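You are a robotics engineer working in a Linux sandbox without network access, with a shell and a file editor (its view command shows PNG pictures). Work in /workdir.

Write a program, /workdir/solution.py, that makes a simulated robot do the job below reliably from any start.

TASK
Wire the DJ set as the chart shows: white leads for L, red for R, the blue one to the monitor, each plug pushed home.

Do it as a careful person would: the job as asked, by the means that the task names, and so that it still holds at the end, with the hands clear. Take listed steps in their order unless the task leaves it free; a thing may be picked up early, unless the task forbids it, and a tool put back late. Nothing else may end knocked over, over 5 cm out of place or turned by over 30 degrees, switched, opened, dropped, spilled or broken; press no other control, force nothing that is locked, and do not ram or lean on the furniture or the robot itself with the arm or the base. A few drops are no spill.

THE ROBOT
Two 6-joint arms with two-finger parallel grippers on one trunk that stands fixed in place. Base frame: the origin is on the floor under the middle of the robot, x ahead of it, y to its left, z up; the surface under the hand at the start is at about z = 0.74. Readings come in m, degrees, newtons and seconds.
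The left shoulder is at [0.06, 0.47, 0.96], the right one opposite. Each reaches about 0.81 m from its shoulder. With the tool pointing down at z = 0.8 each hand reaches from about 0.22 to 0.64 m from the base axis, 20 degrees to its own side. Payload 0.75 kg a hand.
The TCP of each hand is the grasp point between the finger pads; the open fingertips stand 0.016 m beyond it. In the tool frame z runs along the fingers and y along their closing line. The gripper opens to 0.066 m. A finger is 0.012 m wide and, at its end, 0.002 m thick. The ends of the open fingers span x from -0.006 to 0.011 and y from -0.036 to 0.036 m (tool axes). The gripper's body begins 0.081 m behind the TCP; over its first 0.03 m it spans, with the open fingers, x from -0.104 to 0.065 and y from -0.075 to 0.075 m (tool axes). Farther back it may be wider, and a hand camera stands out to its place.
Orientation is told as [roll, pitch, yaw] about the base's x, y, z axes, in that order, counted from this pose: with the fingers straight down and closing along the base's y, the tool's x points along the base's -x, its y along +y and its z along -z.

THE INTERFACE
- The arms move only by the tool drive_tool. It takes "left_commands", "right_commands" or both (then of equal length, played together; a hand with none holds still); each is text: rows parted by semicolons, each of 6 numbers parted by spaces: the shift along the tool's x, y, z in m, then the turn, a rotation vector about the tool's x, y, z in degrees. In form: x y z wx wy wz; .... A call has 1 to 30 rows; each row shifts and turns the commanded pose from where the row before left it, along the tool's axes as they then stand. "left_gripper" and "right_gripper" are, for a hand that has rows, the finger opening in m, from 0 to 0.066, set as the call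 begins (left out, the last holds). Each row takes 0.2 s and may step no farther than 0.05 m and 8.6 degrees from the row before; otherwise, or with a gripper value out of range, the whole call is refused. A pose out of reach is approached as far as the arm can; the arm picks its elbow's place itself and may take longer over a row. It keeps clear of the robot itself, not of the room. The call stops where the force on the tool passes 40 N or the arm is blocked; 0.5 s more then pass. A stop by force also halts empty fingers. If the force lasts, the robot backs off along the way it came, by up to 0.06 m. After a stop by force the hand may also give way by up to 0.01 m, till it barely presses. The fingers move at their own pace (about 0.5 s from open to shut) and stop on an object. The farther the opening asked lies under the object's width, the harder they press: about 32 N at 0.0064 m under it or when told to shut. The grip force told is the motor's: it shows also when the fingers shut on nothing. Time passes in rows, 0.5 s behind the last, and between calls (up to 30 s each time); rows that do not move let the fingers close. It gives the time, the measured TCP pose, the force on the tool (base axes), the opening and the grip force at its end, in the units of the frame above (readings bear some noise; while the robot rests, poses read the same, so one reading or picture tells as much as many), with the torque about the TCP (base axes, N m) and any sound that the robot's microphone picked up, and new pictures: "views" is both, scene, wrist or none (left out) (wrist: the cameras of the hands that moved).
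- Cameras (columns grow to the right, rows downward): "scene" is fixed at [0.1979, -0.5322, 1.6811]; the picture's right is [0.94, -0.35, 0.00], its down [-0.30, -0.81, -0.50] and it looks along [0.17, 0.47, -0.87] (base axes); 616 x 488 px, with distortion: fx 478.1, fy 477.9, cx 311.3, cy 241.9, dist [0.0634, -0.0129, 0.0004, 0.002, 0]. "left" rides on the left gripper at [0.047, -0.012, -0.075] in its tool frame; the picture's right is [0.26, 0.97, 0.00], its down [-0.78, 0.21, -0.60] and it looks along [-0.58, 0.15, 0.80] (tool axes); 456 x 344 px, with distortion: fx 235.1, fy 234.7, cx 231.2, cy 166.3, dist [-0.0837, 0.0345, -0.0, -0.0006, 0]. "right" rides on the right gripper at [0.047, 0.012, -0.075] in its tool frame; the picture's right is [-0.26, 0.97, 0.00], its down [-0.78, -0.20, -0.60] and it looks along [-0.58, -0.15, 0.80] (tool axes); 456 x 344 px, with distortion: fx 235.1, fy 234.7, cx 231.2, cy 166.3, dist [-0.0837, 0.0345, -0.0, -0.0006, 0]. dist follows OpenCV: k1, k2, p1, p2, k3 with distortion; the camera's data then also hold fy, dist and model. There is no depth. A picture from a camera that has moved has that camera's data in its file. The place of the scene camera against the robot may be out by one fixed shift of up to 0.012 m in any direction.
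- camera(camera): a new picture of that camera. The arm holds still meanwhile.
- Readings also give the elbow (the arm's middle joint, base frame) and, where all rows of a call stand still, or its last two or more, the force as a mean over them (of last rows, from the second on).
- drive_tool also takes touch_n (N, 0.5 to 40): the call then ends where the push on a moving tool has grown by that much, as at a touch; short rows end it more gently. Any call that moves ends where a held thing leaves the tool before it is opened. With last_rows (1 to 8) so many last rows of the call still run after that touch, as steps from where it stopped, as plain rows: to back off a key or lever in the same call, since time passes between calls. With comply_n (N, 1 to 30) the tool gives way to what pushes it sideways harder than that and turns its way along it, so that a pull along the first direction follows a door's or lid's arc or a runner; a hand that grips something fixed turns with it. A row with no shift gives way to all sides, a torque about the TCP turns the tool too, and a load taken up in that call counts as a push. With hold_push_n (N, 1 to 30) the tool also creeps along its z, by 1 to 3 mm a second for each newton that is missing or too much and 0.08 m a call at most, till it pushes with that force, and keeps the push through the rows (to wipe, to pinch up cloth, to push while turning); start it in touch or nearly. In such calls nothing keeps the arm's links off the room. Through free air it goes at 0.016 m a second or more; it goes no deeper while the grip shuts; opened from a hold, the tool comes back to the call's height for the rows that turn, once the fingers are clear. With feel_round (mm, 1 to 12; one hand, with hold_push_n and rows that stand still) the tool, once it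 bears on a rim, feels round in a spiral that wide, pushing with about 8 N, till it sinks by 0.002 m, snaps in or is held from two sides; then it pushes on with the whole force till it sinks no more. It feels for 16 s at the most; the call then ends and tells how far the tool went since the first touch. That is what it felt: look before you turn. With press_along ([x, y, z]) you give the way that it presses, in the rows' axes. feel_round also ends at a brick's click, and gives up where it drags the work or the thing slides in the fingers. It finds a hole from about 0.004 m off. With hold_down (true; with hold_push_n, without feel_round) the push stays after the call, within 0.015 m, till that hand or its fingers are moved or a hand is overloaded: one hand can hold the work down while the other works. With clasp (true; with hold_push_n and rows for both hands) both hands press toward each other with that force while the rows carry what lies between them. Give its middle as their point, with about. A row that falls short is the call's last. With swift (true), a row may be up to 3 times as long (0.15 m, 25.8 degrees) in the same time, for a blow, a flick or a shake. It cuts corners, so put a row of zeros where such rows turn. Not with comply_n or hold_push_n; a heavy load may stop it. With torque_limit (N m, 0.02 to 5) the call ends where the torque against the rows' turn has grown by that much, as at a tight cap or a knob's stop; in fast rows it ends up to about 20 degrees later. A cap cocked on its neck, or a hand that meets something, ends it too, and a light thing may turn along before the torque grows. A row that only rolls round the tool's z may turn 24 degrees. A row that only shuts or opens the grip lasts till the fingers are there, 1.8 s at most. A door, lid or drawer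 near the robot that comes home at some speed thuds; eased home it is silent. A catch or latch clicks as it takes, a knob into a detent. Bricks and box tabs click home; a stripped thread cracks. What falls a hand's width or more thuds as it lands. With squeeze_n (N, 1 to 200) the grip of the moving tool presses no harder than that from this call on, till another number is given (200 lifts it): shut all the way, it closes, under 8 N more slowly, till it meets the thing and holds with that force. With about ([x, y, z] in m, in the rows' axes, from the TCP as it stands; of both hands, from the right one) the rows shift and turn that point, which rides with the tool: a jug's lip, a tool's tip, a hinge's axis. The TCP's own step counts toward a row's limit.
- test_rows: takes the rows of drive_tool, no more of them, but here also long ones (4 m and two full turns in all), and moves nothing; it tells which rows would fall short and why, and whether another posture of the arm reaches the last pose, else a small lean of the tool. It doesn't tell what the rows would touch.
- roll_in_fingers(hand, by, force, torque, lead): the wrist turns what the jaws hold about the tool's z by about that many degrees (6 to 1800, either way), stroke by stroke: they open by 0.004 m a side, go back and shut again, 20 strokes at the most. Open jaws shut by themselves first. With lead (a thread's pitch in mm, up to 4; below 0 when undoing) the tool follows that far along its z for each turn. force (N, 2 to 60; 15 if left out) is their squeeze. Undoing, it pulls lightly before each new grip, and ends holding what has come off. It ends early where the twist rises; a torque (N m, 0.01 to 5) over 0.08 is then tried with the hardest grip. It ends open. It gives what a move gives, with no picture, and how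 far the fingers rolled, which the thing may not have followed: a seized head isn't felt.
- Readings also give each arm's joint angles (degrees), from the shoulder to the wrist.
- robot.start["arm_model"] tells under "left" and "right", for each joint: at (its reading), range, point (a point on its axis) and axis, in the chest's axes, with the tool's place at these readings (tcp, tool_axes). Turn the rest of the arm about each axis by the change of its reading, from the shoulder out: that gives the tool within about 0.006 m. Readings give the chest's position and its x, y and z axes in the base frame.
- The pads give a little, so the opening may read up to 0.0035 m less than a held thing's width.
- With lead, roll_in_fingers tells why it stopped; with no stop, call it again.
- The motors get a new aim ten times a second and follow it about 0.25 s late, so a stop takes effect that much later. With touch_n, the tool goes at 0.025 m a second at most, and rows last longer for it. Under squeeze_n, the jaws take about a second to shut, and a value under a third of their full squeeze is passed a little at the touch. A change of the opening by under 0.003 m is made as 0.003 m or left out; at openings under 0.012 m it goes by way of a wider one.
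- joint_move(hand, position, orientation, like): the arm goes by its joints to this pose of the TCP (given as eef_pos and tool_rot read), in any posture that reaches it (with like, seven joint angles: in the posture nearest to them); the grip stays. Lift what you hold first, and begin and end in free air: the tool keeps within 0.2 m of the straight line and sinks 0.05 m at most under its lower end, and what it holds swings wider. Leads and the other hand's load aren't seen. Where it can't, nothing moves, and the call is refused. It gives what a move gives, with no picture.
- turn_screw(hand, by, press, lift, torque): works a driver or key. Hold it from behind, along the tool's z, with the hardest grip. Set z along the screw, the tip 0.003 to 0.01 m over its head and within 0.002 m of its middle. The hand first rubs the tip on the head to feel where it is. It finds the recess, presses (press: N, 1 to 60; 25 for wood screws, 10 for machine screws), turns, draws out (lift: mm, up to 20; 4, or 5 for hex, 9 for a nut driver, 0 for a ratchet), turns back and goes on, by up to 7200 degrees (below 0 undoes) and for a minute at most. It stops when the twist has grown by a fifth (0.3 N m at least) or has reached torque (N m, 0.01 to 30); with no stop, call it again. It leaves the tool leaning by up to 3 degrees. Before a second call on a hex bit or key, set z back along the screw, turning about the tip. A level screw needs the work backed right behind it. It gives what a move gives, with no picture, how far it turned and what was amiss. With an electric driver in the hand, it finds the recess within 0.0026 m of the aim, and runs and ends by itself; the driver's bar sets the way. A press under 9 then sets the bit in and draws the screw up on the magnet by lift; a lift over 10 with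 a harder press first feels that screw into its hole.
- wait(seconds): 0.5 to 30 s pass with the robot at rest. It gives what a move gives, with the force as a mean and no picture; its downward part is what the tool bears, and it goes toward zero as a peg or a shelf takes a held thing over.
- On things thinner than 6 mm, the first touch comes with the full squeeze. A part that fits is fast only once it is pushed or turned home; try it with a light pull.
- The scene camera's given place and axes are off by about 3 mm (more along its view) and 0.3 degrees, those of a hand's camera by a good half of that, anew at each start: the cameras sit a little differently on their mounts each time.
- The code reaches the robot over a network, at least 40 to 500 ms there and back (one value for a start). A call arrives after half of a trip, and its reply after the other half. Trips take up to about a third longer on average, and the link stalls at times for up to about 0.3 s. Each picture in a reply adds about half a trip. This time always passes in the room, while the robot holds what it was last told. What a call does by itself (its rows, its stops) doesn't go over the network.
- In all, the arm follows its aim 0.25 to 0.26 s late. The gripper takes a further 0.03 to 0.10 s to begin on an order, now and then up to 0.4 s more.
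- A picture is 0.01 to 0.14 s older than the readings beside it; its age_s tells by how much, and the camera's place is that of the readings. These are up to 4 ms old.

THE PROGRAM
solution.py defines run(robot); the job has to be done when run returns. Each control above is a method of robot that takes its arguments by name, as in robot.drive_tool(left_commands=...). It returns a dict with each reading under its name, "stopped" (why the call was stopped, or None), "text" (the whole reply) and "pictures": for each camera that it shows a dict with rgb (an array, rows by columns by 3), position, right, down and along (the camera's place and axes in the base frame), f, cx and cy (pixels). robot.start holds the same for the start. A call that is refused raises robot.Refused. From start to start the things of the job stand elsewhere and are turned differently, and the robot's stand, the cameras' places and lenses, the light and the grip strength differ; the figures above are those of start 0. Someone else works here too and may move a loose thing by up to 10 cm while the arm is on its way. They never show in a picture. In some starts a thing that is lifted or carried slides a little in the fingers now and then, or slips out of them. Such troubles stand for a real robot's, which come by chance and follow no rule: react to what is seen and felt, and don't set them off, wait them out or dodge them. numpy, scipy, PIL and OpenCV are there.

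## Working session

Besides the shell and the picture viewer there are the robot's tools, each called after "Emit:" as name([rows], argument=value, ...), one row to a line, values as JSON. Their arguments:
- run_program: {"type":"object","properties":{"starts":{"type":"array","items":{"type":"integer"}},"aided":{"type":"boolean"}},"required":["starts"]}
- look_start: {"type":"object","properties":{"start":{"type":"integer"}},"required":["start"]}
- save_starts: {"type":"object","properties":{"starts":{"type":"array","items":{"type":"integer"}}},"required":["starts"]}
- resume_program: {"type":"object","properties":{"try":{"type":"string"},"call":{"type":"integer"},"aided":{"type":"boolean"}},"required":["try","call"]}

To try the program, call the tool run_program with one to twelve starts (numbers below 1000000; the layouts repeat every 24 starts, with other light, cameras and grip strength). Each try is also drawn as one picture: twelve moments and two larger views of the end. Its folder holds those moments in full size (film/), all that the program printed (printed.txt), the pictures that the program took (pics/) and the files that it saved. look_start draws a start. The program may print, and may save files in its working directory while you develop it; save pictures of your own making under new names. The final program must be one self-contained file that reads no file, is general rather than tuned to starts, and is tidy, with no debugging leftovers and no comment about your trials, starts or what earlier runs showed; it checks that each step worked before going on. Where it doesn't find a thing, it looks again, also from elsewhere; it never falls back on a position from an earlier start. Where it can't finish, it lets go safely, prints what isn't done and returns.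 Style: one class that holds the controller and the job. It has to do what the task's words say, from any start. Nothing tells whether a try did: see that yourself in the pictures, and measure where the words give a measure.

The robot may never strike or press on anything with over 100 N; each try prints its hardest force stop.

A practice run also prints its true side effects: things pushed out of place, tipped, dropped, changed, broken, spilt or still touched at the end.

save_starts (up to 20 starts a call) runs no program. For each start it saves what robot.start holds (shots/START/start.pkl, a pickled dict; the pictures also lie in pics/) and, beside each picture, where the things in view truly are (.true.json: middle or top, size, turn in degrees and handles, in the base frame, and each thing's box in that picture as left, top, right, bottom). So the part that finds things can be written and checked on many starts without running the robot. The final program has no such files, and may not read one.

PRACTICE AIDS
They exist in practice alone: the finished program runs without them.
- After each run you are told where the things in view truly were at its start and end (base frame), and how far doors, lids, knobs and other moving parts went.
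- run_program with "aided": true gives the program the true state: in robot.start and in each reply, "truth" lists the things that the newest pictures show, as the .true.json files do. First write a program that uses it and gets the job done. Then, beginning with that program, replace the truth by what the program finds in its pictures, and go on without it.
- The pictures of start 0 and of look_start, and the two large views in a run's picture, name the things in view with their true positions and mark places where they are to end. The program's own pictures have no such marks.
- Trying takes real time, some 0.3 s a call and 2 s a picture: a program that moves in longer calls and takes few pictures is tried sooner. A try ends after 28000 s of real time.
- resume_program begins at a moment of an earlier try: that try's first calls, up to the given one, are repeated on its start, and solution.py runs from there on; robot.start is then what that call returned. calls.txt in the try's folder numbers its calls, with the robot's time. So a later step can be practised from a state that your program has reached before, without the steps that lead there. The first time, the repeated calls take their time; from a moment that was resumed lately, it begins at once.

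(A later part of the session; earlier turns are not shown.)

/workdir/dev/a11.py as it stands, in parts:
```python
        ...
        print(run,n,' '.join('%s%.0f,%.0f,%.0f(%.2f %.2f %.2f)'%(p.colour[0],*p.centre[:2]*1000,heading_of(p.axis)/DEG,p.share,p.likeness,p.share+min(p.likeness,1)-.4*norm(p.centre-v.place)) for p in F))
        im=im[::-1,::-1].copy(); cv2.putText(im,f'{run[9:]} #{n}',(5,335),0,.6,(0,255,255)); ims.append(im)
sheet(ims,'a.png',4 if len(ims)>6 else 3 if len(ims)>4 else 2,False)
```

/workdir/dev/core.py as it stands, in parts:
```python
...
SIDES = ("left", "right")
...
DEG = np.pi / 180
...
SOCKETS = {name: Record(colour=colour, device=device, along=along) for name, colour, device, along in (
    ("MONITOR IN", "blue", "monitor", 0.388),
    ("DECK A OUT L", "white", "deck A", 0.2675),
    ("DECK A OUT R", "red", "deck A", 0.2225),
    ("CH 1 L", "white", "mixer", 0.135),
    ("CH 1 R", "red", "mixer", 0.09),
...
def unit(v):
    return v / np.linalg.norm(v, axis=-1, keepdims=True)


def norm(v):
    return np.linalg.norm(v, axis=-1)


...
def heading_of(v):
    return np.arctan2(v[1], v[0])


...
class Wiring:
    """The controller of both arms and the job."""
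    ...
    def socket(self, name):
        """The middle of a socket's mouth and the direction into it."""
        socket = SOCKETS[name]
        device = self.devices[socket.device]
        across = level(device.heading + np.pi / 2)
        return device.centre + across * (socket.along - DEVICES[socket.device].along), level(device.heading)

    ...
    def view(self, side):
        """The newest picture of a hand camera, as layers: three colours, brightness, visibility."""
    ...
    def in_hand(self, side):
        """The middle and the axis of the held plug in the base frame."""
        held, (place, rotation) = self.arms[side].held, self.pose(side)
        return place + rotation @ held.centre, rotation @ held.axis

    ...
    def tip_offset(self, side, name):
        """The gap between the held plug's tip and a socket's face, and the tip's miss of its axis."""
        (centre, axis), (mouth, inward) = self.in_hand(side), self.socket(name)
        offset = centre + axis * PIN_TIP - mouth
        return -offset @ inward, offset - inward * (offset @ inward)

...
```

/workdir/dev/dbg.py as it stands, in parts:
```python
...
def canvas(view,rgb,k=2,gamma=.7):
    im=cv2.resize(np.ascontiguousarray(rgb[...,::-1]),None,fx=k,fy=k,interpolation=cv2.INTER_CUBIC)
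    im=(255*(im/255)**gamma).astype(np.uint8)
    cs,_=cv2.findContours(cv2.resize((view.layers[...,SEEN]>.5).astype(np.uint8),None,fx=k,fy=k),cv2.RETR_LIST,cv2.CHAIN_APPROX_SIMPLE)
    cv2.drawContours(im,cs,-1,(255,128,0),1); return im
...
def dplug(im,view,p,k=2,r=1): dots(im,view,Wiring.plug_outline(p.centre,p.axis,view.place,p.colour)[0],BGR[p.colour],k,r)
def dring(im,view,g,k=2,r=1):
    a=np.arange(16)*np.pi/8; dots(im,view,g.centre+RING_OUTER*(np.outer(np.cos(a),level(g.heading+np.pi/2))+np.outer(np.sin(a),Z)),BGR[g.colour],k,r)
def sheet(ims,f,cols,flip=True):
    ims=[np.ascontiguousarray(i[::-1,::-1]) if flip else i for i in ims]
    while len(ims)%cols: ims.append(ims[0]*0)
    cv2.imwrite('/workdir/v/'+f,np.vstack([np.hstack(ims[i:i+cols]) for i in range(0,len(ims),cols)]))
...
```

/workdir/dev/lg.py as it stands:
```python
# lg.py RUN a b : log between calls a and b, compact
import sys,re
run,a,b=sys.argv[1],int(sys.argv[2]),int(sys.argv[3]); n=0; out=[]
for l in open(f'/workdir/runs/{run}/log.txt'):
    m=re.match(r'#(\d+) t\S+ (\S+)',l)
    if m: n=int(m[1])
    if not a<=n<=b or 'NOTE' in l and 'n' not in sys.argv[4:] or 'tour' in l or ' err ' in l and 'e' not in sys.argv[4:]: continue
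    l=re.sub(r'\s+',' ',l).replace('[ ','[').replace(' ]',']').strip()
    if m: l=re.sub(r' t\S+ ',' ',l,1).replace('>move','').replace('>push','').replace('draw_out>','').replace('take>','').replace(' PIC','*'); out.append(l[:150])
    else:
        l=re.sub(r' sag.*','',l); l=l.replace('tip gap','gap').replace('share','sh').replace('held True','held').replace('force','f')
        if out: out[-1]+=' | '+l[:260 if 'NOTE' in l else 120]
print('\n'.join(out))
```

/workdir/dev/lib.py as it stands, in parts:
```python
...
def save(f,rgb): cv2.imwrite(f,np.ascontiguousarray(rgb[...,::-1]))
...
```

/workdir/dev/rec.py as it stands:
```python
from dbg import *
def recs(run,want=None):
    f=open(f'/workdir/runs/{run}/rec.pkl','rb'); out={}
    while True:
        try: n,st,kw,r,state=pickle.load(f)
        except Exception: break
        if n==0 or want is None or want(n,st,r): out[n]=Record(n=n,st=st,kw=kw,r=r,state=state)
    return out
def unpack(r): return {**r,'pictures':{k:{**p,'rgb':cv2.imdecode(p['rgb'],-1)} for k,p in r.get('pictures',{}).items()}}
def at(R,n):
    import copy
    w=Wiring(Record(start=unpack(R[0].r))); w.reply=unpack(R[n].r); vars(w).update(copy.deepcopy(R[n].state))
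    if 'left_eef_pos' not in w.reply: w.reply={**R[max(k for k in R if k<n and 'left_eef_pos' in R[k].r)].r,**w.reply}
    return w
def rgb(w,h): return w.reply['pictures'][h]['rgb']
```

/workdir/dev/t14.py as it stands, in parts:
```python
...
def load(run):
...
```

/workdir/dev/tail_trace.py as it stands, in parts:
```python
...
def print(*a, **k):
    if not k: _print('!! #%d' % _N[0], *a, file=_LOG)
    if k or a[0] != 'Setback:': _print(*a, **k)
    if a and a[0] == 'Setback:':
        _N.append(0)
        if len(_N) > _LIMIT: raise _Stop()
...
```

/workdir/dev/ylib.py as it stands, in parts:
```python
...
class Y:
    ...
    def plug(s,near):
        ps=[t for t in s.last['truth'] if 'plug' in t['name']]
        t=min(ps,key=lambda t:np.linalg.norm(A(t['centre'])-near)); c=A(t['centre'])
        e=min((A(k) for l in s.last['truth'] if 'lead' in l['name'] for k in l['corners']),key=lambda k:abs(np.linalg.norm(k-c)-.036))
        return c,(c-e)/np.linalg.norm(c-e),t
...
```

```bash
cd /workdir; sed -i "s/' ',l,1)/' ',l,count=1)/" dev/lg.py; cat > dev/ins.py <<'E'
import sys,re,glob
al='all' in sys.argv
for run in [a for a in sys.argv[1:] if a!='all']:
  for d in sorted(glob.glob(f'/workdir/runs/{run}'+'*'*('_' not in run))):
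    print('--',d.split('/')[-1]); seq=[]; side=''; name=''; n0=0; ok=[]
    def flush(res):
        global seq
        s=' '.join(seq)
        if seq and (al or '/' in s or '!' not in s or 'STOP' in s): print('  ',n0,side,name,res,s)
        elif seq: ok.append(seq[-1].split(':')[0])
        seq=[]
    for l in open(d+'/log.txt'):
        m=re.match(r'#(\d+) t\S+ (\S+) (\w)\[',l)
        if m:
            n,st=m[1],m[2]; snap='snap' in l
            if 'enter' in st and not seq: n0=n; side=m[3]
            if st=='enter>move' and 'PIC' in l: seq.append('/')
            if 'STOP' in l and 'push' in st: seq.append('STOP')
        if l.startswith('== NEXT'): flush('-'); name=l.split()[3].split(':')[0]
        m=re.match(r'  tip gap (\S+) miss \[\s*(\S+)\s+(\S+)\s+(\S+)\s*\] force (\S+)',l)
        if m and 'check' not in st: seq.append('%s:%.0f%s'%(m[5],float(m[1]),'!'*snap)+('(%.0f,%.0f)'%(float(m[3]),float(m[4])) if max(abs(float(m[3])),abs(float(m[4])))>2.5 else ''))
        if l.startswith('== RESULT'): flush(l.split(' device')[0].split()[-1])
    print('   plain, snapped at',*ok)
E
python3 dev/ins.py 015 | cut -c1-330
```

```text
-- 015_start0
   122 r mL home 0:1 4:1 / 0:-5 0:-8 0:-10 0:-10 4:-12 4:-13 8:-18 8:-19 12:-20 16:-21 20:-26 20:-31!
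   215 l 1L in 0:-7 0:-9 0:-10 4:-12 4:-12 8:-15 8:-16 12:-18 12:-18 STOP 16~:-21
   320 r 2L home 0:-1 4:-1 / 0:-8 0:-10 0:-10 4:-11 8:-16 8:-18 8:-18 12~:-20 16:-20 20~:-24(0,-3) 20:-24(0,-3) 24~:-35!
   384 l MON home 0:-1 4:-1(-1,-3) / 0:-2 4:-7 4:-11 0:-12 4:-15 4:-18 4:-19 8:-20 12:-21 16:-26 16:-30 16:-34 16:-29 16:-31!
   449 l aR home 0:-1 4:-1 / 0:-1 4:-5 4:-10 0:-11 4:-14 4:-17 4:-18 8:-19 12:-23 12:-26 12:-30!
   510 l aL home 0:-1 0:-3 0:-6 0:-7 4:-7 / 0:-6 0:-6 4:-10 0:-12 0:-13 4:-13 8:-13 12~:-15 12:-15 16~:-20 16:-20 20~:-35(2,4) 20:-36!(2,6)
   plain, snapped at 20 12 24~ 20 16 20~ 16~ 20
-- 015_start11
   272 r 2L in 0:1 4:1 / 0:-6 0:-9 0:-10 4:-12 4:-12 8:-16 8:-18 8:-18 12~:-22(-0,-3) 12:-22(-0,-3) 16~:-27(-1,-4) 16:-27(-1,-4) 20~:-37
   504 r bL - 0:-3(1,-3) 4:-3(1,-3) / 0:-1 4:-1 / 0:-1(0,-3) 4:-1(0,-3) / 0:-1 4:-1(1,-3) / 0:-4 4:-4 / 0:0 4:-0 / 0:-1 4:-2 / 0:0 4:0 / 0:-1 4:-1 / 0:-0 4:-1 / 0:-2 4:-2 / 0:-1 4:-1 /
   587 r pL in 0:-1(-0,-3) 4:-2(-0,-3) / 0:-3 4:-3 / 0:-3 4:-4 / 0:6(-4,-8) 4:6(-4,-8) / 0:-12(0,3) 0:-14 0:-15 4:-16(-2,-3) 8:-23 8:-34(0,8)
   649 r bL - 0:3(1,-3) 4:3(1,-3) / 0:-1 4:-1 / 0:-0 4:-0 / 0:-5 0:-5 4:-5 / 0:0 4:0 / 0:-1 4:-1 / 0:5(2,-4) 4:5(2,-4) / 0:-1 4:-1 / 0:-0 4:-0(0,-3) / 0:-4 4:-4 / 0:0(1,-3) 4:0(1,-3) / 0:0 4:-0 /
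   735 r pL in 0:5(-7,-8) 4:5(-7,-8) / 0:-8(-5,1) 4:-10(-5,-0) 0:-10(-5,-0) 4:-10(-5,-0) 8:-13(-5,-0) 8:-13(-5,-1) 12~:-13(-5,0) 16~:-13(-5,0) 20~:-14(-6,0) 24:-14(-6,1) 28~:-17(-4,1) 28:-18(-4,1) 32~:-22(-4,2) 32:-22(-4,2)
   791 r bL - 0:-3 4:-3 / 0:-1(1,-3) 4:-1(1,-3) / 0:-0(-0,-3) 4:-0(-0,-3) / 0:0 4:0 / 0:-1 4:-2 / 0:1(1,-3) 4:1(1,-4) / 0:-0 4:-0 / 0:1 4:1 / 0:-0 4:-0 / 0:0 4:0 / 0:-1 4:-1 / 0:0(0,-3) 4:0(-0,-4) /
   876 r pL in 0:-5 0:-9 0:-11 0:-11(-1,-3) 4:-11(-2,-3) 8:-11(-2,-3) 12~:-22 12:-30(-0,5) 12:-40(2,10)
   plain, snapped at 12 16 24 16 12 16 12 12 12 16 12~
-- 015_start12
   153 l mL home 0:-1 4:-1 / 0:-1 4:-0 / 0:-7 0:-10 0:-10 4:-12 4:-12 8:-17 8:-18 8:-19 12~:-24(1,-4) 12:-24(1,-4) 16~:-33(2,-5) 16:-34!(2,-5)
   196 l 1L home 0:1(-1,-3) 4:1(-1,-3) / 0:-8 0:-12 0:-13 4:-15 4:-18 4:-21 4:-21 8:-22 12~:-27(1,-3) 12:-29(1,-3) 12:-30(1,-3) 16:-33!(1,-3)
   270 l 1R home 0:-3 4:-3 / 0:-0 4:-5 4:-10 0:-11 4:-13 4:-16 4:-17 8:-18 12:-19 16:-19 20~:-30!
   360 r 2L - 0:-3 4:-3 / 0:1 4:1 / 0:-3 4:-4 / 0:-5 0:-5 4:-5 / 0:-4 0:-4 4:-4(2,-4) / 0:-1(1,-3) 4:-1(1,-3) /
   417 r 2L home 0:-0 4:-0 / 0:-3 4:-3 / 0:-0 4:-4 4:-9 4:-10 0:-10 4:-10 8:-15 8:-17 8:-17 12~:-19 12:-19 16~:-21(2,-3) 16:-21(2,-3) 20~:-30 20:-34 20:-30!(3,-1)
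   540 r bL home 0:5(-0,-6) 4:5(0,-6) / 0:-8 0:-12 0:-13 4:-14 8:-17 8:-21 8:-22 12:-22 16~:-29 16:-30 16:-31 20:-36!
   plain, snapped at 16 16 12 12 16 16
-- 015_start18
   224 l 1R home 0:-0 4:-1 / 0:-1 4:-1 / 0:-5 0:-6 0:-8 0:-10 0:-11 4:-12 8:-13 8:-16 8:-17 8:-18 12~:-24 12:-27 12:-29!
   266 l BOO home 0:-2 4:-2 / 0:-6 0:-8 0:-9 0:-10 4:-11 8:-13 8:-16 8:-18 12:-18 16:-19 20~:-26 20:-30!
   474 l aL - 0:1(1,-3) 4:-3 4:-7 4:-8 / 0:2(-1,-3) 4:2(-1,-3) / 0:-5 0:-6 4:-6 / 0:3 4:3 / 0:4(2,-6) 4:4(2,-6) / 0:-1 4:-1 /
   538 l aL in 0:1(0,-5) 4:-3(0,-3) 4:-7 4:-7 / 0:6(-0,-10) 4:6(-0,-10) / 0:1(0,-4) 4:1(0,-4) / 0:-6 0:-10 0:-12 0:-13 4:-14 4:-15 8:-16 12:-18 12:-19 16:-20 16:-21 STOP 20~:-21
   plain, snapped at 12 16 12 20 16 20
-- 015_start2
   123 r mL - 0:-5 0:-5 4:-6 / 0:2 4:2 / 0:-4 0:-4 4:-5 / 0:3 4:2 / 0:-5 4:-5 / 0:6(0,-16) 4:6(0,-16) /
   341 r 2L home 0:2 4:2 / 0:-8 0:-10 0:-11 4:-14 4:-17 4:-19 4:-19 8:-20 12:-21 16:-24 16:-27 16:-30!
   477 r bL home 0:2(-0,-4) 4:2(-0,-4) / 0:-7 0:-11 0:-12 0:-14 0:-15 4:-18 4:-20 4:-21 8:-22 12:-25 12:-29 12:-31!
   597 r pR home 0:3(-2,-6) 4:4(-2,-6) / 0:-1(-1,-3) 4:-1(-1,-3) / 0:-3 0:-4 0:-6 0:-8 0:-10 0:-11 4:-14 4:-15 8:-18 8:-20 8:-21 12:-24 12:-26 12:-29 12:-31!
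   645 r pL home 0:1(0,-4) 4:1(-0,-4) / 0:-1(1,-4) 4:-1(1,-4) / 0:-5 0:-8 0:-10 0:-12 4:-14 4:-16 4:-18 4:-19 8:-20 12:-21 16:-21(-0,-3) 20:-24 20:-28 20:-31!
   689 l MON home 0:-6 0:-8 0:-8 4:-8 / 0:3 4:3 / 0:-5 0:-6 4:-7 / 0:5 4:5 / 0:4(4,-5) 4:4(4,-5) / 0:-6 0:-9 0:-11 0:-13(3,-0) 0:-15(3,-0) 0:-18(3,-0) 0:-20(3,-0) 4:-21(3,-0) 8:-22(3,-0) 12:-25(3,0) 12:-30!(3,0)
   plain, snapped at 16 12 16 12~ 16 12 16 12 16~
-- 015_start23
   194 l 1L - 0:-6 0:-8 0:-8 4:-8 / 0:3 4:4 / 0:-2 4:-2 / 0:1 4:1 / 0:-1 4:-1 / 0:4(-1,-7) 4:4(-1,-7) /
   247 l 1L in 0:-4 0:-6 0:-6 4:-6(-0,-3) / 0:-1 4:-1 / 0:-4 0:-4 4:-4 / 0:3 4:3 / 0:5(1,-8) 4:5(1,-9) / 0:-7 0:-11 0:-12 0:-15 0:-18 0:-18 4:-19 8:-21 8:-21 STOP 12~:-20(1,-3)
   408 l 2R in 0:-0 4:-4 4:-9 0:-10 4:-11 8:-16 8:-17 8:-18 STOP 12~:-20
   480 r bL - 0:2 4:-3 4:-7 4:-8 / 0:1 4:1 / 0:-5 4:-6 / 0:3(2,-4) 4:3(2,-4) / 0:2(-3,6) 4:-7(-3,28) 4:-7(-10,10) / 0:-0(1,-5) 4:-0(1,-5) /
   623 r pL - 0:-4 4:-5(-0,-3) / 0:-3 4:-4 / 0:-3 4:-3 / 0:2 4:2 / 0:-0(-2,-5) 4:-0(-2,-5) / 0:-2 4:-2 /
   plain, snapped at 16 12 12 12 24~ 16 16 12 8 16
-- 015_start3
   139 l mL home 0:2 4:2 / 0:-7 0:-10 0:-11 4:-14 4:-18 4:-19 4:-20 8:-23 8:-28 8:-30!
   216 r 2L home 0:2 4:-4 4:-7 4:-8 / 0:3 4:2 / 0:-4 4:-4 / 0:3 4:3 / 0:6(2,-9) 4:6(2,-10) / 0:-3 0:-6 0:-8 0:-10 0:-11 4:-12 8:-16 8:-19 8:-20 12:-20 16~:-28 16:-32!
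   280 l 1R in 0:-7 0:-10 0:-11 4:-11(-1,-3) 8:-11(-1,-3) 12~:-19 12:-20 16:-23 16:-24 20:-29 STOP 20:-42(4,10)
   326 l BOO in 0:-8 0:-9 0:-10 4:-12 8:-17 8:-18 8:-19 12~:-24 12:-24 16~:-32(0,-3) 16:-34(0,-3)
   517 r pR in 0:-9 0:-11 0:-12 4:-15 4:-17 4:-18 4:-19 8:-20 12:-20 16~:-29(-5,0) 16:-36(-4,0) 16:-33(-4,0) 16:-40(-4,0) 16:-30(-4,0) 16:-32(-4,-1) 16:-33(-6,-1) 16:-34(-6,-2) 20:-30(-9,-2) 20:-34(-9,-2) 20:-39(-10,-1)
   596 l aL home 0:0 4:0 / 0:-7 0:-10 0:-13 0:-13 4:-16 4:-19 4:-20 8:-20 12~:-29 12:-31!
   plain, snapped at 12 12 20 4 16 16 16 16
-- 015_start5
   117 l mL - 0:2 4:-3 4:-8 4:-8 / 0:2 4:2 / 0:-3 0:-4 4:-5 / 0:8(-2,-14) 4:8(-1,-16) / 0:1(-1,-3) 4:1(-2,-3) / 0:-3 4:-3 /
   172 l mL home 0:1 4:1 / 0:-6 0:-9 0:-10 4:-12 4:-16 4:-17 4:-18 8:-19 12:-19 16:-22 16:-26 16:-30!
   207 r mR - 0:-7 0:-10 0:-10 4:-10 8:-10(1,-3) STOP 12~:-12(1,-3)
   293 l 1R home 0:1 4:1 / 0:-1 4:-2 / 0:-5 0:-8 0:-10 0:-11 4:-13 4:-16 4:-18 4:-19 8:-20 12:-23 12:-28 12:-30!
   363 r 2L home 0:-1 4:-1 / 0:-5 0:-8 0:-10 0:-10 4:-14 4:-17 4:-18 8:-20 8:-22 8:-24 8:-26 8:-27 12:-30!
   428 r bL home 0:-3 4:-3 / 0:-5 0:-9 0:-10 0:-10 4:-13 4:-16 4:-17 8:-18 12:-20 12:-23 12:-27 12:-30!
   464 r bR home 0:-0 4:-0 / 0:-3 4:-7 4:-10 0:-10 4:-12 8:-14 8:-18 8:-19 12:-20 16:-20 20:-21 24~:-31!
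   528 l aL home 0:1(-0,-3) 4:0 / 0:-1 4:-6 4:-10 0:-12 4:-14 4:-15 8:-18 8:-19 12:-22 12:-28(3,0) 12:-34(4,1) 12:-31 12:-36!
   594 l aR home 0:1 4:1 / 0:-5 0:-8 0:-10 0:-11 4:-15 4:-18 4:-19 8:-22 8:-24 8:-27 8:-29!
   plain, snapped at 16 8 16 12 12 12
```

```bash
cd /workdir/dev; export OMP_NUM_THREADS=1; python3 - <<'E'
from rec import *
R=recs('015_start5',lambda n,st,r: n in(112,))
r=R[112].r
for t in r['truth']: print({k:(v if k!='corners' else v) for k,v in t.items() if k not in('box',)})
print(r['text'][-900:])
E
```

```text
{'name': 'white lead', 'centre': [0.394, -0.12, 0.751], 'corners': [[0.392, 0.052, 0.767], [0.44, -0.355, 0.747], [0.44, -0.355, 0.747], [0.445, 0.07, 0.779]], 'top_z': 0.779}
{'name': 'white plug', 'centre': [0.481, 0.07, 0.78], 'size': [0.014, 0.014, 0.076], 'yaw': 87.0, 'tilt': 91, 'foot_top_z': [0.771, 0.789]}
{'name': 'white plug', 'centre': [0.44, -0.391, 0.747], 'size': [0.014, 0.014, 0.076], 'yaw': -179.0, 'tilt': 90, 'foot_top_z': [0.739, 0.755]}
{'name': 'red lead', 'centre': [0.403, -0.21, 0.743], 'corners': [[0.393, 0.038, 0.747], [0.414, -0.457, 0.747], [0.414, -0.457, 0.747], [0.393, 0.038, 0.747]], 'top_z': 0.747}
{'name': 'red plug', 'centre': [0.391, 0.074, 0.747], 'size': [0.014, 0.014, 0.076], 'yaw': 174.0, 'tilt': 90, 'foot_top_z': [0.74, 0.754]}
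{'name': 'red plug', 'centre': [0.415, -0.493, 0.747], 'size': [0.014, 0.014, 0.076], 'yaw': 6.0, 'tilt': 90, 'foot_top_z': [0.74, 0.754]}
{'name': 'white lead', 'centre': [0.366, 0.308, 0.743], 'corners': [[0.357, 0.556, 0.747], [0.378, 0.059, 0.747], [0.378, 0.059, 0.747], [0.357, 0.556, 0.747]], 'top_z': 0.747}
{'name': 'white plug', 'centre': [0.357, 0.592, 0.747], 'size': [0.014, 0.014, 0.076], 'yaw': 167.0, 'tilt': 90, 'foot_top_z': [0.74, 0.754]}
{'name': 'white plug', 'centre': [0.377, 0.023, 0.747], 'size': [0.014, 0.014, 0.076], 'yaw': 9.0, 'tilt': 90, 'foot_top_z': [0.74, 0.754]}
{'name': 'red lead', 'centre': [0.397, 0.351, 0.745], 'corners': [[0.35, 0.109, 0.747], [0.35, 0.109, 0.747], [0.435, 0.595, 0.747], [0.435, 0.595, 0.747]], 'top_z': 0.748}
{'name': 'red plug', 'centre': [0.436, 0.631, 0.747], 'size': [0.014, 0.014, 0.076], 'yaw': 177.0, 'tilt': 90, 'foot_top_z': [0.74, 0.754]}
{'name': 'blue lead', 'centre': [0.32, 0.346, 0.743], 'corners': [[0.319, 0.595, 0.747], [0.313, 0.099, 0.747], [0.313, 0.099, 0.747], [0.319, 0.595, 0.747]], 'top_z': 0.747}
{'name': 'blue plug', 'centre': [0.318, 0.631, 0.747], 'size': [0.014, 0.014, 0.076], 'yaw': 10.0, 'tilt': 90, 'foot_top_z': [0.74, 0.754]}
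{'name': 'white lead', 'centre': [0.269, -0.211, 0.744], 'corners': [[0.258, -0.458, 0.747], [0.258, -0.458, 0.747], [0.277, 0.036, 0.747], [0.277, 0.036, 0.747]], 'top_z': 0.748}
{'name': 'white plug', 'centre': [0.279, 0.072, 0.747], 'size': [0.014, 0.014, 0.076], 'yaw': -2.0, 'tilt': 90, 'foot_top_z': [0.739, 0.755]}
{'name': 'white plug', 'centre': [0.257, -0.494, 0.747], 'size': [0.014, 0.014, 0.076], 'yaw': 177.0, 'tilt': 90, 'foot_top_z': [0.739, 0.755]}
clock: 323.3
left_eef_pos: [0.4614, 0.0712, 0.7943]
left_tool_rot: [0.0, -23.4, 0.3]
left_wrist_force: [-5.2, 6.5, 1.1]
left_moment: [-0.02, -0.06, -0.02]
left_opening: 0.0126
left_gripper_force: 31.9
left_joint angles: [51.1, 45.1, 0.0, 75.4, -25.0, 47.3, 66.6]
left_elbow: [0.2199, 0.272, 1.13]
right_eef_pos: [0.2253, -0.3513, 1.0002]
right_tool_rot: [1.1, 18.1, -1.2]
right_wrist_force: [1.8, 1.5, -1.1]
right_moment: [0.02, -0.02, 0.02]
right_opening: 0.0655
right_gripper_force: 0.0
right_joint angles: [26.5, -18.1, 0.0, 122.3, 9.3, 91.5, 26.8]
right_elbow: [0.0271, -0.4861, 1.264]
left joints allow a turn about the tool's z of: [240.0, -110.0]
chest position: [0.0002, 0.0, 0.9601]
chest axes: [[1.0, 0.0, 0.0], [0.0, 1.0, 0.0], [0.0, 0.0, 1.0]]
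stops so far: 1, the hardest at 41 N
```

```bash
cd /workdir/dev; export OMP_NUM_THREADS=1; cat > al.py <<'E'
# alignment truth: error of (tip - socket) at the last look of line_up, and outcome of the first touch
from rec import *
import sys,glob,re
rows=[]
for d in sorted(glob.glob('/workdir/runs/%s*'%sys.argv[1])):
    run=d.split('/')[-1]; f=open(d+'/rec.pkl','rb'); L=[]
    while True:
        try: n,st,kw,r,state=pickle.load(f)
        except Exception: break
        if n==0: start=unpack(r)
        r=dict(r); r['pic']=bool(r.pop('pictures',0)); L.append(Record(n=n,st=st,r=r,state=state))
    home=np.array([t['centre'] for t in L[-1].r['truth']+L[-2].r['truth']+L[-3].r['truth'] if 'plug' in t['name'] and abs(t['centre'][2]-.785)<.001])
    w=Wiring(Record(start=start)); vars(w).update(L[-1].state); m=w.devices['mixer'].centre
    face=np.median(home[:,0])+.008
    my=np.median([h[1]-s.along for h in home for s in SOCKETS.values() if s.device=='mixer' and abs(h[1]-s.along-m[1])<.008])
    for a,b in zip(L,L[1:]):
        if a.st=='line_up>move' and b.st.startswith('enter'):
            vars(w).update(b.state); w.reply=a.r
            side=[h for h in SIDES if w.arms[h].held][0]; name=w.arms[side].held.plug.socket
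            if SOCKETS[name].device!='mixer': 
                if SOCKETS[name].device in('amp','monitor'): continue
            c,ax=w.in_hand(side); mouth,inw=w.socket(name)
            T=min((np.array(t['centre']) for t in a.r['truth'] if 'plug' in t['name']),key=lambda p:norm(p-c))
            E=min((np.array(k) for t in a.r['truth'] if 'lead' in t['name'] for k in t['corners']),key=lambda k:norm(k-T+ax*.036))
            tax=unit(T-E); ty=my+SOCKETS[name].along
            if SOCKETS[name].device!='mixer':
                h=min(home,key=lambda p:abs(p[1]-ty)); ty=h[1] if abs(h[1]-ty)<.008 else np.nan
            S=np.array([face,ty,.785])
            k=b.n
            while L[k].st.startswith('enter') and not L[k].r['pic']: k+=1
            miss=L[k].st=='enter>move'
            e_plug=c+ax*.0095-T; e_sock=mouth-S
            w.reply=[x for x in L[b.n:k+1] if x.st=='enter>feel'][0].r; g,ms=w.tip_offset(side,name)
            w.reply=L[[x.n for x in L[b.n:k+1] if x.st=='enter>feel'][0]-1].r; g0,ms0=w.tip_offset(side,name)
            rows.append((side=='left',miss,*(e_plug-e_sock)*1000,*(ax-tax)[1:]/DEG,*e_sock*1000,*ms0[1:]*1000,*ms[1:]*1000,g*1000,int(run.split('start')[1]),a.n))
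A=np.array(rows); np.save('al.npy',A)
print('cols: rel err x y z | axis err y z | socket err x y z | miss before y z | miss after feel y z, gap')
for s in (1,0):
    for ms in (0,1):
        B=A[(A[:,0]==s)&(A[:,1]==ms)][:,2:15]; print('left' if s else 'right','missed' if ms else 'entered',len(B)); print('  mean',np.nanmean(B,0).round(1)); print('  sd  ',np.nanstd(B,0).round(1))
E
python3 al.py 015
```

```text
cols: rel err x y z | axis err y z | socket err x y z | miss before y z | miss after feel y z, gap
left entered 35
  mean [-1.2 -3.8  2.1 -0.6  0.1  0.5 -0.6 -1.3  0.1  0.  -0.4 -0.4 -1.1]
  sd   [ 7.3 16.4  6.5 15.1  3.1  3.5  2.9  0.8  0.5  0.5  0.5  0.9  1.4]
left missed 18
  mean [-0.5  0.1  1.3  0.3 -2.6  1.6 -0.6 -0.8  0.   0.1 -0.5 -1.5  0.3]
  sd   [ 3.6  1.3  1.1  2.6 12.6  5.9  2.7  1.2  0.6  0.4  0.9  1.4  1.5]
right entered 22
  mean [  0.2 -41.6  10.7   6.9   0.5  -0.4   0.4  -1.4   0.1   0.1   0.4  -0.4  -1.2]
  sd   [46.2 44.6 17.  20.9  0.8  3.7  3.4  0.9  0.5  0.6  0.6  0.9  1.8]
right missed 20
  mean [-21.5 -65.6   4.3   4.5   0.5  -0.8   1.9  -1.6  -0.   -0.1   0.8  -1.2   0.5]
  sd   [38.  60.8 11.2 13.8  2.   3.9  3.3  0.8  0.4  0.4  0.9  1.7  2.3]
```

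```bash
cd /workdir/dev; python3 - <<'E'
import numpy as np
np.set_printoptions(suppress=True,linewidth=200,precision=1)
A=np.load('al.npy'); A=A[np.linalg.norm(A[:,2:5],axis=1)<9]
for s in (1,0):
    for ms in (0,1):
        B=A[(A[:,0]==s)&(A[:,1]==ms)][:,2:15]; print('left' if s else 'right','missed' if ms else 'entered',len(B)); print('  med',np.nanmedian(B,0)); print('  sd ',np.nanstd(B,0))
print(A[A[:,1]==1][:,[15,16,0,2,3,4,10,11,12,13,14]])
E
```

```text
left entered 33
  med [-0.6  0.1  1.  -0.4  0.6 -0.  -1.3 -1.6  0.2 -0.1 -0.4 -0.3 -1. ]
  sd  [ 1.9  0.8  0.9 14.9  3.2  3.4  3.   0.7  0.4  0.5  0.6  1.   1.5]
left missed 15
  med [-1.3 -0.1  1.5 -0.1  1.2 -0.1 -1.1 -1.2 -0.   0.1 -0.8 -1.2  0.1]
  sd  [1.5 1.2 1.1 0.7 2.1 4.1 2.7 0.8 0.6 0.4 0.9 1.1 1.6]
right entered 7
  med [ 0.3 -0.1  0.4  0.1  1.1 -2.9  0.1 -1.7  0.4 -0.   0.4  0.2 -2. ]
  sd  [1.5 0.5 1.  0.9 0.5 4.4 3.8 0.7 0.3 0.5 0.8 0.8 1.8]
right missed 3
  med [-2.7 -0.   2.8  0.5  0.7 -2.2 -1.7 -1.8 -0.1  0.2  1.1 -0.5  1.2]
  sd  [1.8 0.4 0.6 0.1 0.7 1.  3.5 0.5 0.2 0.3 0.6 0.6 1.7]
[[  0.  119.    0.   -0.3  -0.2   2.8   0.1   0.2   2.4  -0.6   1.2]
 [  0.  446.    1.    0.8   2.8   0.7  -0.7  -0.   -0.1   0.3  -0.7]
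 [  0.  507.    1.   -3.3   1.4   3.    0.1   0.1  -0.9  -2.7   2.4]
 [ 11.  269.    0.   -2.7   0.7   1.7  -0.3  -0.1   1.1  -0.5   1.6]
 [ 12.  149.    1.    1.6  -0.8   0.8  -0.   -0.2  -1.4   0.2  -0.8]
 [ 12.  192.    1.   -1.5  -2.6  -1.1  -0.3  -0.7  -1.2  -2.7   1.2]
 [ 12.  266.    1.    1.6  -1.4  -0.6   0.8   0.1   1.1  -0.5  -2.6]
 [ 18.  221.    1.   -1.3  -0.2   0.6   0.4  -0.   -0.6   0.1  -0.4]
 [ 18.  261.    1.    0.1   0.6  -0.2  -1.    0.5   0.8   0.2  -1.4]
 [  2.  120.    0.   -4.6  -0.    3.3  -0.1   0.5   0.9   0.7  -2.1]
 [ 23.  191.    1.   -1.4   0.1   1.8  -0.2   0.8  -0.8   0.6  -2.5]
 [ 23.  243.    1.   -3.    0.6   1.9   0.6   0.7  -0.1  -1.6  -0.9]
 [  3.  135.    1.   -0.7  -0.7   2.5   0.1   0.4  -1.4  -2.2   1.9]
 [  3.  593.    1.   -0.2  -0.1   1.7  -1.   -0.1  -2.2  -0.9   0.1]
 [  5.  112.    1.   -3.4  -0.8   2.7   1.1   0.3  -1.7  -1.7   2.4]
 [  5.  169.    1.   -1.7   0.2   1.5   0.4  -0.   -0.8  -1.2   1.2]
 [  5.  290.    1.   -0.7  -0.2   1.6  -0.6   0.1   0.1  -1.6   0.9]
 [  5.  591.    1.   -2.1   0.    1.3  -0.4   0.   -0.8  -1.5   1.1]]
```

```bash
cd /workdir/dev; python3 - <<'E'
import numpy as np
np.set_printoptions(suppress=True,linewidth=200,precision=2)
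A=np.load('al.npy'); A=A[np.linalg.norm(A[:,2:5],axis=1)<9]
pz=A[:,4]+A[:,9]; px=A[:,2]+A[:,7]
print('plug z err',np.median(pz),pz.std(),'socket z err',np.median(A[:,9]),A[:,9].std(),'rel',np.median(A[:,4]),A[:,4].std())
for s in np.unique(A[:,15]):
  for h in (1,0):
    k=(A[:,15]==s)&(A[:,0]==h)
    if k.any(): print(int(s),'lr'[1-h],'pz',pz[k].round(1),'sz',A[k,9].round(1),'relx',A[k,2].round(1))
print(np.corrcoef(A[:,2],A[:,4])[0,1],np.polyfit(A[:,2],A[:,4],1))
E
```

```text
plug z err -0.12612024707697733 1.282165608585173 socket z err -1.5413006290319053 0.7622447518010632 rel 1.2045860899957406 1.0464581998463331
0 l pz [ 0.7 -2.1 -2.3 -1.   1.5] sz [-1.6 -1.4 -1.6 -1.7 -1.5] relx [-0.   1.7  1.1  0.8 -3.3]
0 r pz [1.5 0. ] sz [-1.2 -1.1] relx [-0.3  0.5]
2 l pz [-0.1 -0.8 -1.6  0.1  1. ] sz [-1.7 -1.7 -2.1 -1.8 -1.6] relx [-0.9 -0.6 -2.2 -2.7 -2.9]
2 r pz [ 0.9 -2.1  0.3] sz [-2.4 -1.7 -1.8] relx [-4.6  1.5 -1.9]
3 l pz [ 0.5  1.3  0.4 -0.5 -0.5 -0.7  1.3] sz [-1.3 -1.2 -0.9 -1.  -1.  -1.1 -0.4] relx [-0.8 -0.7  0.3  0.9  0.1  0.7 -0.2]
5 l pz [ 1.5  0.2 -0.7 -0.7 -0.2 -1.3 -1.1] sz [-1.2 -1.2 -1.  -1.3 -1.8 -1.5 -2.4] relx [-3.4 -1.7 -0.3 -1.  -0.7 -1.4 -2.1]
5 r pz [-3.] sz [-3.2] relx [-0.5]
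11 l pz [-0.1 -1.2 -2.7  0.8 -0.5] sz [-1.6 -1.6 -2.2 -1.2 -2.1] relx [-0.  -0.4  0.1 -1.2 -1.6]
11 r pz [-1.  -0.1 -0. ] sz [-0.8 -2.2 -1.8] relx [ 0.3 -3.3 -2.7]
12 l pz [ 0.3 -1.7 -1.5 -1.  -0.3  1.2] sz [-0.6 -0.7 -0.8 -1.  -1.3 -0.2] relx [ 1.6 -1.5  1.6  2.2  7.6 -1.4]
12 r pz [-0.9] sz [-1.3] relx [0.6]
18 l pz [3.6 1.3 0.3 3.4] sz [0.8 0.7 0.5 1. ] relx [-3.3 -1.3  0.1 -2.6]
23 l pz [ 0.8 -1.2 -0.1  0.1 -1.3 -0.8  0.2 -1.5  0.2] sz [-1.7 -1.9 -1.9 -1.8 -1.9 -1.8 -1.7 -1.7 -1.8] relx [-1.6  0.6 -1.4 -3.   0.2 -1.3 -1.   0.6 -1.8]
-0.5746035079058994 [-0.33  0.94]
```

```bash
cd /workdir/dev; export OMP_NUM_THREADS=1; cat > hv.py <<'E'
# hv.py RUN:n,n… : wrist pictures with the held plug's model and the sockets as known after that call
from rec import *
import sys
ims=[]; zoom='z' in sys.argv
for arg in [a for a in sys.argv[1:] if ':' in a]:
    run,ns=arg.split(':'); ns=[int(n) for n in ns.split(',')]
    R=recs(run,lambda n,st,r: n in ns or n-1 in ns)
    for n in ns:
      for h in R[n].r['pictures']:
        w=at(R,n); vars(w).update(R[n+1].state); v=w.view(h); k=2 if zoom else 1
        im=canvas(v,rgb(w,h),k); held=w.arms[h].held or R[n].state['arms'][h].held
        if held:
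            p,r=v.tool; dplug(im,v,Record(centre=p+r@held.centre,axis=r@held.axis,colour=held.plug.colour),k,0)
        for s in SOCKETS:
            mo,i=w.socket(s)
            if norm(mo-v.place)<.3: dring(im,v,Record(centre=mo,heading=heading_of(i),colour=SOCKETS[s].colour),k,0)
        im=im[::-1,::-1].copy()
        if zoom: im=im[120:464,228:684].copy()
        cv2.putText(im,f'{run[9:]} #{n}',(5,335),0,.6,(0,255,255)); ims.append(im)
sheet(ims,'a.png',4 if len(ims)>6 else 3 if len(ims)>4 else 2,False)
E
python3 lg.py 015_start11 396 402 | cut -c1-260; python3 lg.py 015_start11 496 512 | cut -c1-260; python3 hv.py 015_start11:401,402,497,498,499,500,506,511 z
```

```text
#396 pick>travel l[223.5 388.6 1003.9] F[4 -2 0] o65.8
#397 pick>travel r[299.4 -538.1 822.9] F[1 1 2] o39.5* | spot [-5. 26.] False
#398 pick r[300. -556.9 782.1] F[2 0 2] o25.5*
#399 pick>feel r[300.7 -553.8 756.9] F[-4 1 5] o25.7
#400 pick>grip r[300.9 -553.9 756.8] F[-4 0 4] o12.5
#401 pick>lift r[301.2 -554.7 810.4] F[-1 1 -4] o12.5* | held [-1. 1.3 11.1] tilt 24.2 yaw 0.2 tip [-44.2 1.5 30.5] sh 0.52
#402 line_up>travel r[397.3 -237. 791.4] F[-1 -1 1] o12.5* | held [-1.4 1.2 11.6] tilt 23.5 yaw -0.6 tip [-44.8 0.7 30.5] sh 0.55 | !! #402 Setback: the socket DECK B OUT L is not seen
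#496 pick>grip r[394.4 -247.8 758.5] F[-2 0 6] o12.5
#497 pick>lift r[395.7 -243.3 813.5] F[0 -1 -4] o12.5* | held [-3. 0.6 10.3] tilt 17.4 yaw -1.0 tip [-48.2 -0.2 24.5] sh 0.39
#498 line_up>travel r[399.5 -239.7 793.8] F[1 1 1] o12.5* | held [0. 1.4 9.6] tilt 27.4 yaw -0.1 tip [-42. 1.3 31.4] sh 0.32 | ring DECK B OUT L True [522. -256.6 783.7] 0.0 sh 1.00 1
#499 line_up r[437.7 -243. 786.3] F[-5 -3 1] o12.5* | held [-3.4 1.9 10.6] tilt 16.6 yaw 2.3 tip [-48.7 3.8 24.1] sh 0.75 | ring DECK B OUT L True [519.5 -256.1 784.7] 0.0 sh 1.00 2
#500 line_up r[453.7 -249.7 794.7] F[-5 -4 1] o12.5* | held [-3.6 1.8 10.9] tilt 16.3 yaw 2.5 tip [-48.9 3.9 24.1] sh 0.43 | ring DECK B OUT L True [520.5 -256.4 784.5] 0.0 sh 1.00 3 | gap 12.8 miss [0. -0.9 0.4] -> -0.12217304763960307
#501 enter r[461.9 -249.7 794.2] F[-4 -3 0] o12.5
#502 enter r[461.5 -249.7 794.4] F[-4 -3 1] o12.5
#503 enter>feel r[469.3 -248.7 794.6] F[-6 -3 0] o12.5
#504 enter r[469.9 -247.9 792.4] F[-11 -4 2] o12.5 | gap -3.0 miss [0. 0.9 -3.] f 0
#505 enter r[470.1 -248. 792.4] F[-18 -3 3] o12.5 | gap -3.1 miss [0. 0.7 -3.2] f 4
#506 enter r[458.7 -248.7 796.] F[6 3 -2] o12.5* | held [-3.7 1.8 10.8] tilt 15.5 yaw 2.4 tip [-49.3 3.7 23.4] sh 0.43
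#507 enter r[463.7 -248.8 793.5] F[-5 -4 1] o12.5
#508 enter>feel r[470.1 -248.7 792.4] F[-8 -2 3] o12.5
#509 enter r[470.1 -248.6 792.2] F[-9 -4 2] o12.5 | gap -0.9 miss [0. 0.7 -2.1] f 0
#510 enter r[470.3 -248.2 792.1] F[-16 -3 3] o12.5 | gap -1.0 miss [0. 0.7 -2.4] f 4
#511 enter r[458. -249.5 794.3] F[6 3 -2] o12.5* | held [-3.7 1.5 10.7] tilt 15.5 yaw 1.7 tip [-49.3 2.9 23.3] sh 0.30
#512 enter r[463.9 -248.8 795.3] F[-5 -3 0] o12.5
```

View /workdir/v/a.png

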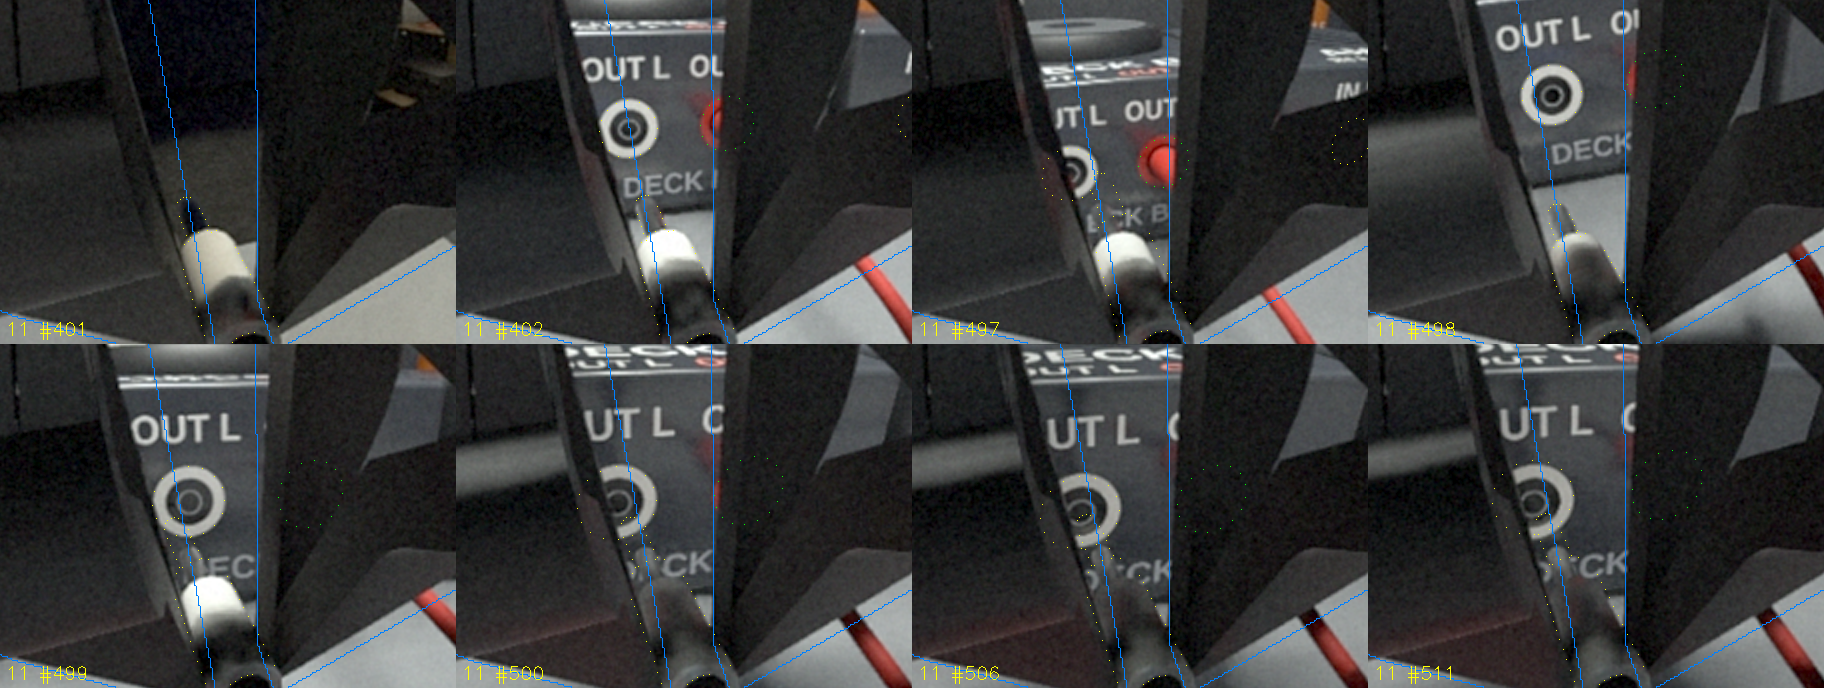

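```bash
cd /workdir/dev; python3 - <<'E'
import re,glob,numpy as np
np.set_printoptions(suppress=True,linewidth=200,precision=1)
for d in sorted(glob.glob('/workdir/runs/015*')):
    D={}
    for l in open(d+'/log.txt'):
        m=re.match(r'#\d+ t\S+ (\S+) (\w)\[',l)
        if m: st,h=m.groups()
        if l.startswith('== NEXT'): nm=l.split()[3].split(':')[0]; col='w' if nm[-1]=='L' else 'r' if nm[-1]=='R' else 'b'
        m=re.match(r'  held True \[\s*(\S+)\s+(\S+)\s+(\S+?)\s*\] tilt (\S+) yaw (\S+) tip \[\s*(\S+)\s+(\S+)\s+(\S+?)\s*\] share (\S+)',l)
        if m and ('lift' in st or 'line_up' in st): D.setdefault((h,col=='w'),[]).append([float(m[k]) for k in (2,5,7,9)])
    print(d[-8:],' | '.join('%s%s n%d y %.1f±%.1f yaw %.1f±%.1f tip %.1f±%.1f sh %.2f'%(k[0],'W' if k[1] else 'C',len(v),*np.ravel([[np.median(c),np.std(c)] for c in np.array(v).T[:3]]),np.median(np.array(v)[:,3])) for k,v in sorted(D.items())))
E
```

```text
5_start0 lC n18 y 0.6±0.2 yaw -0.3±0.5 tip 0.2±0.5 sh 0.80 | lW n10 y -0.1±0.1 yaw -0.1±0.3 tip -0.2±0.3 sh 0.43 | rC n19 y 0.2±0.1 yaw -0.2±0.6 tip 0.0±0.4 sh 0.92 | rW n18 y 0.5±0.1 yaw -0.3±0.4 tip 0.2±0.3 sh 0.74
_start11 lC n18 y 0.6±0.1 yaw -0.2±0.4 tip 0.5±0.3 sh 0.86 | lW n9 y 0.4±0.1 yaw -0.2±0.3 tip 0.2±0.3 sh 0.76 | rC n18 y 0.8±0.2 yaw -0.1±0.5 tip 0.8±0.4 sh 0.86 | rW n47 y 0.8±0.8 yaw -0.6±2.3 tip 0.4±2.6 sh 0.45
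_start12 lC n18 y -0.1±0.2 yaw -0.3±0.4 tip -0.3±0.3 sh 0.80 | lW n13 y -0.1±0.3 yaw -0.2±0.4 tip -0.5±0.5 sh 0.65 | rC n11 y -0.6±0.1 yaw 0.1±0.2 tip -0.5±0.2 sh 0.82 | rW n13 y -0.4±0.3 yaw 0.0±0.6 tip -0.3±0.4 sh 0.47
_start18 lC n17 y 0.5±0.2 yaw -0.2±0.4 tip 0.3±0.4 sh 0.84 | lW n23 y 0.1±0.2 yaw 0.4±0.4 tip 0.4±0.3 sh 0.73 | rC n10 y 0.6±0.1 yaw 0.3±0.3 tip 0.8±0.2 sh 0.90 | rW n6 y 0.9±0.2 yaw -0.2±0.2 tip 0.8±0.2 sh 0.77
5_start2 lC n18 y -0.2±0.3 yaw -0.5±0.4 tip -0.5±0.6 sh 0.85 | lW n9 y -0.3±0.1 yaw -0.4±0.2 tip -0.6±0.2 sh 0.79 | rC n18 y 1.5±0.2 yaw -0.1±0.2 tip 1.4±0.3 sh 0.81 | rW n30 y 1.6±0.3 yaw -0.2±0.6 tip 1.3±0.7 sh 0.73
_start23 lC n26 y 0.1±0.2 yaw 0.0±0.4 tip 0.1±0.4 sh 0.85 | lW n22 y -0.3±0.1 yaw 0.2±0.4 tip -0.2±0.4 sh 0.74 | rC n10 y 0.0±0.1 yaw 0.1±0.1 tip 0.1±0.2 sh 0.83 | rW n16 y 0.5±0.3 yaw -0.1±0.7 tip 0.2±0.8 sh 0.45
5_start3 lC n22 y -0.5±0.1 yaw 0.2±0.3 tip -0.2±0.3 sh 0.85 | lW n13 y -0.7±0.2 yaw 0.1±0.3 tip -0.7±0.3 sh 0.74 | rC n14 y 0.0±0.1 yaw -0.1±0.3 tip -0.1±0.3 sh 0.83 | rW n15 y 0.3±0.1 yaw 0.1±0.4 tip 0.4±0.4 sh 0.72
5_start5 lC n22 y 0.4±0.2 yaw -0.2±0.5 tip 0.2±0.4 sh 0.81 | lW n18 y 0.2±0.2 yaw 0.2±0.4 tip 0.3±0.4 sh 0.76 | rC n18 y 0.1±0.1 yaw 0.2±1.3 tip 0.1±1.0 sh 0.82 | rW n10 y 0.1±0.2 yaw -0.1±0.7 tip 0.0±0.7 sh 0.48
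```

```bash
cd /workdir/dev; export OMP_NUM_THREADS=1; cat > fm.py <<'E'
from rec import *
ims=[]
for run in ('015_start0','015_start3'):
  R=recs(run,lambda n,st,r: bool(r.get('pictures')))
  for h,lo,hi in (('left',.012,.0132),('right',.012,.0132),('right',.038,.041),('left',.064,.067)):
    ns=[n for n in R if n and h in R[n].r['pictures'] and lo<R[n].r.get(h+'_opening',0)<hi]
    S=np.array([cv2.imdecode(R[n].r['pictures'][h]['rgb'],-1) for n in ns]); mx=np.percentile(S,92,axis=0).astype(np.uint8)
    w=at(R,ns[-1]); v=w.view(h); ims.append(canvas(v,mx,1,.6))
sheet(ims,'a.png',4)
E
python3 fm.py
```

```text
(no output)
```

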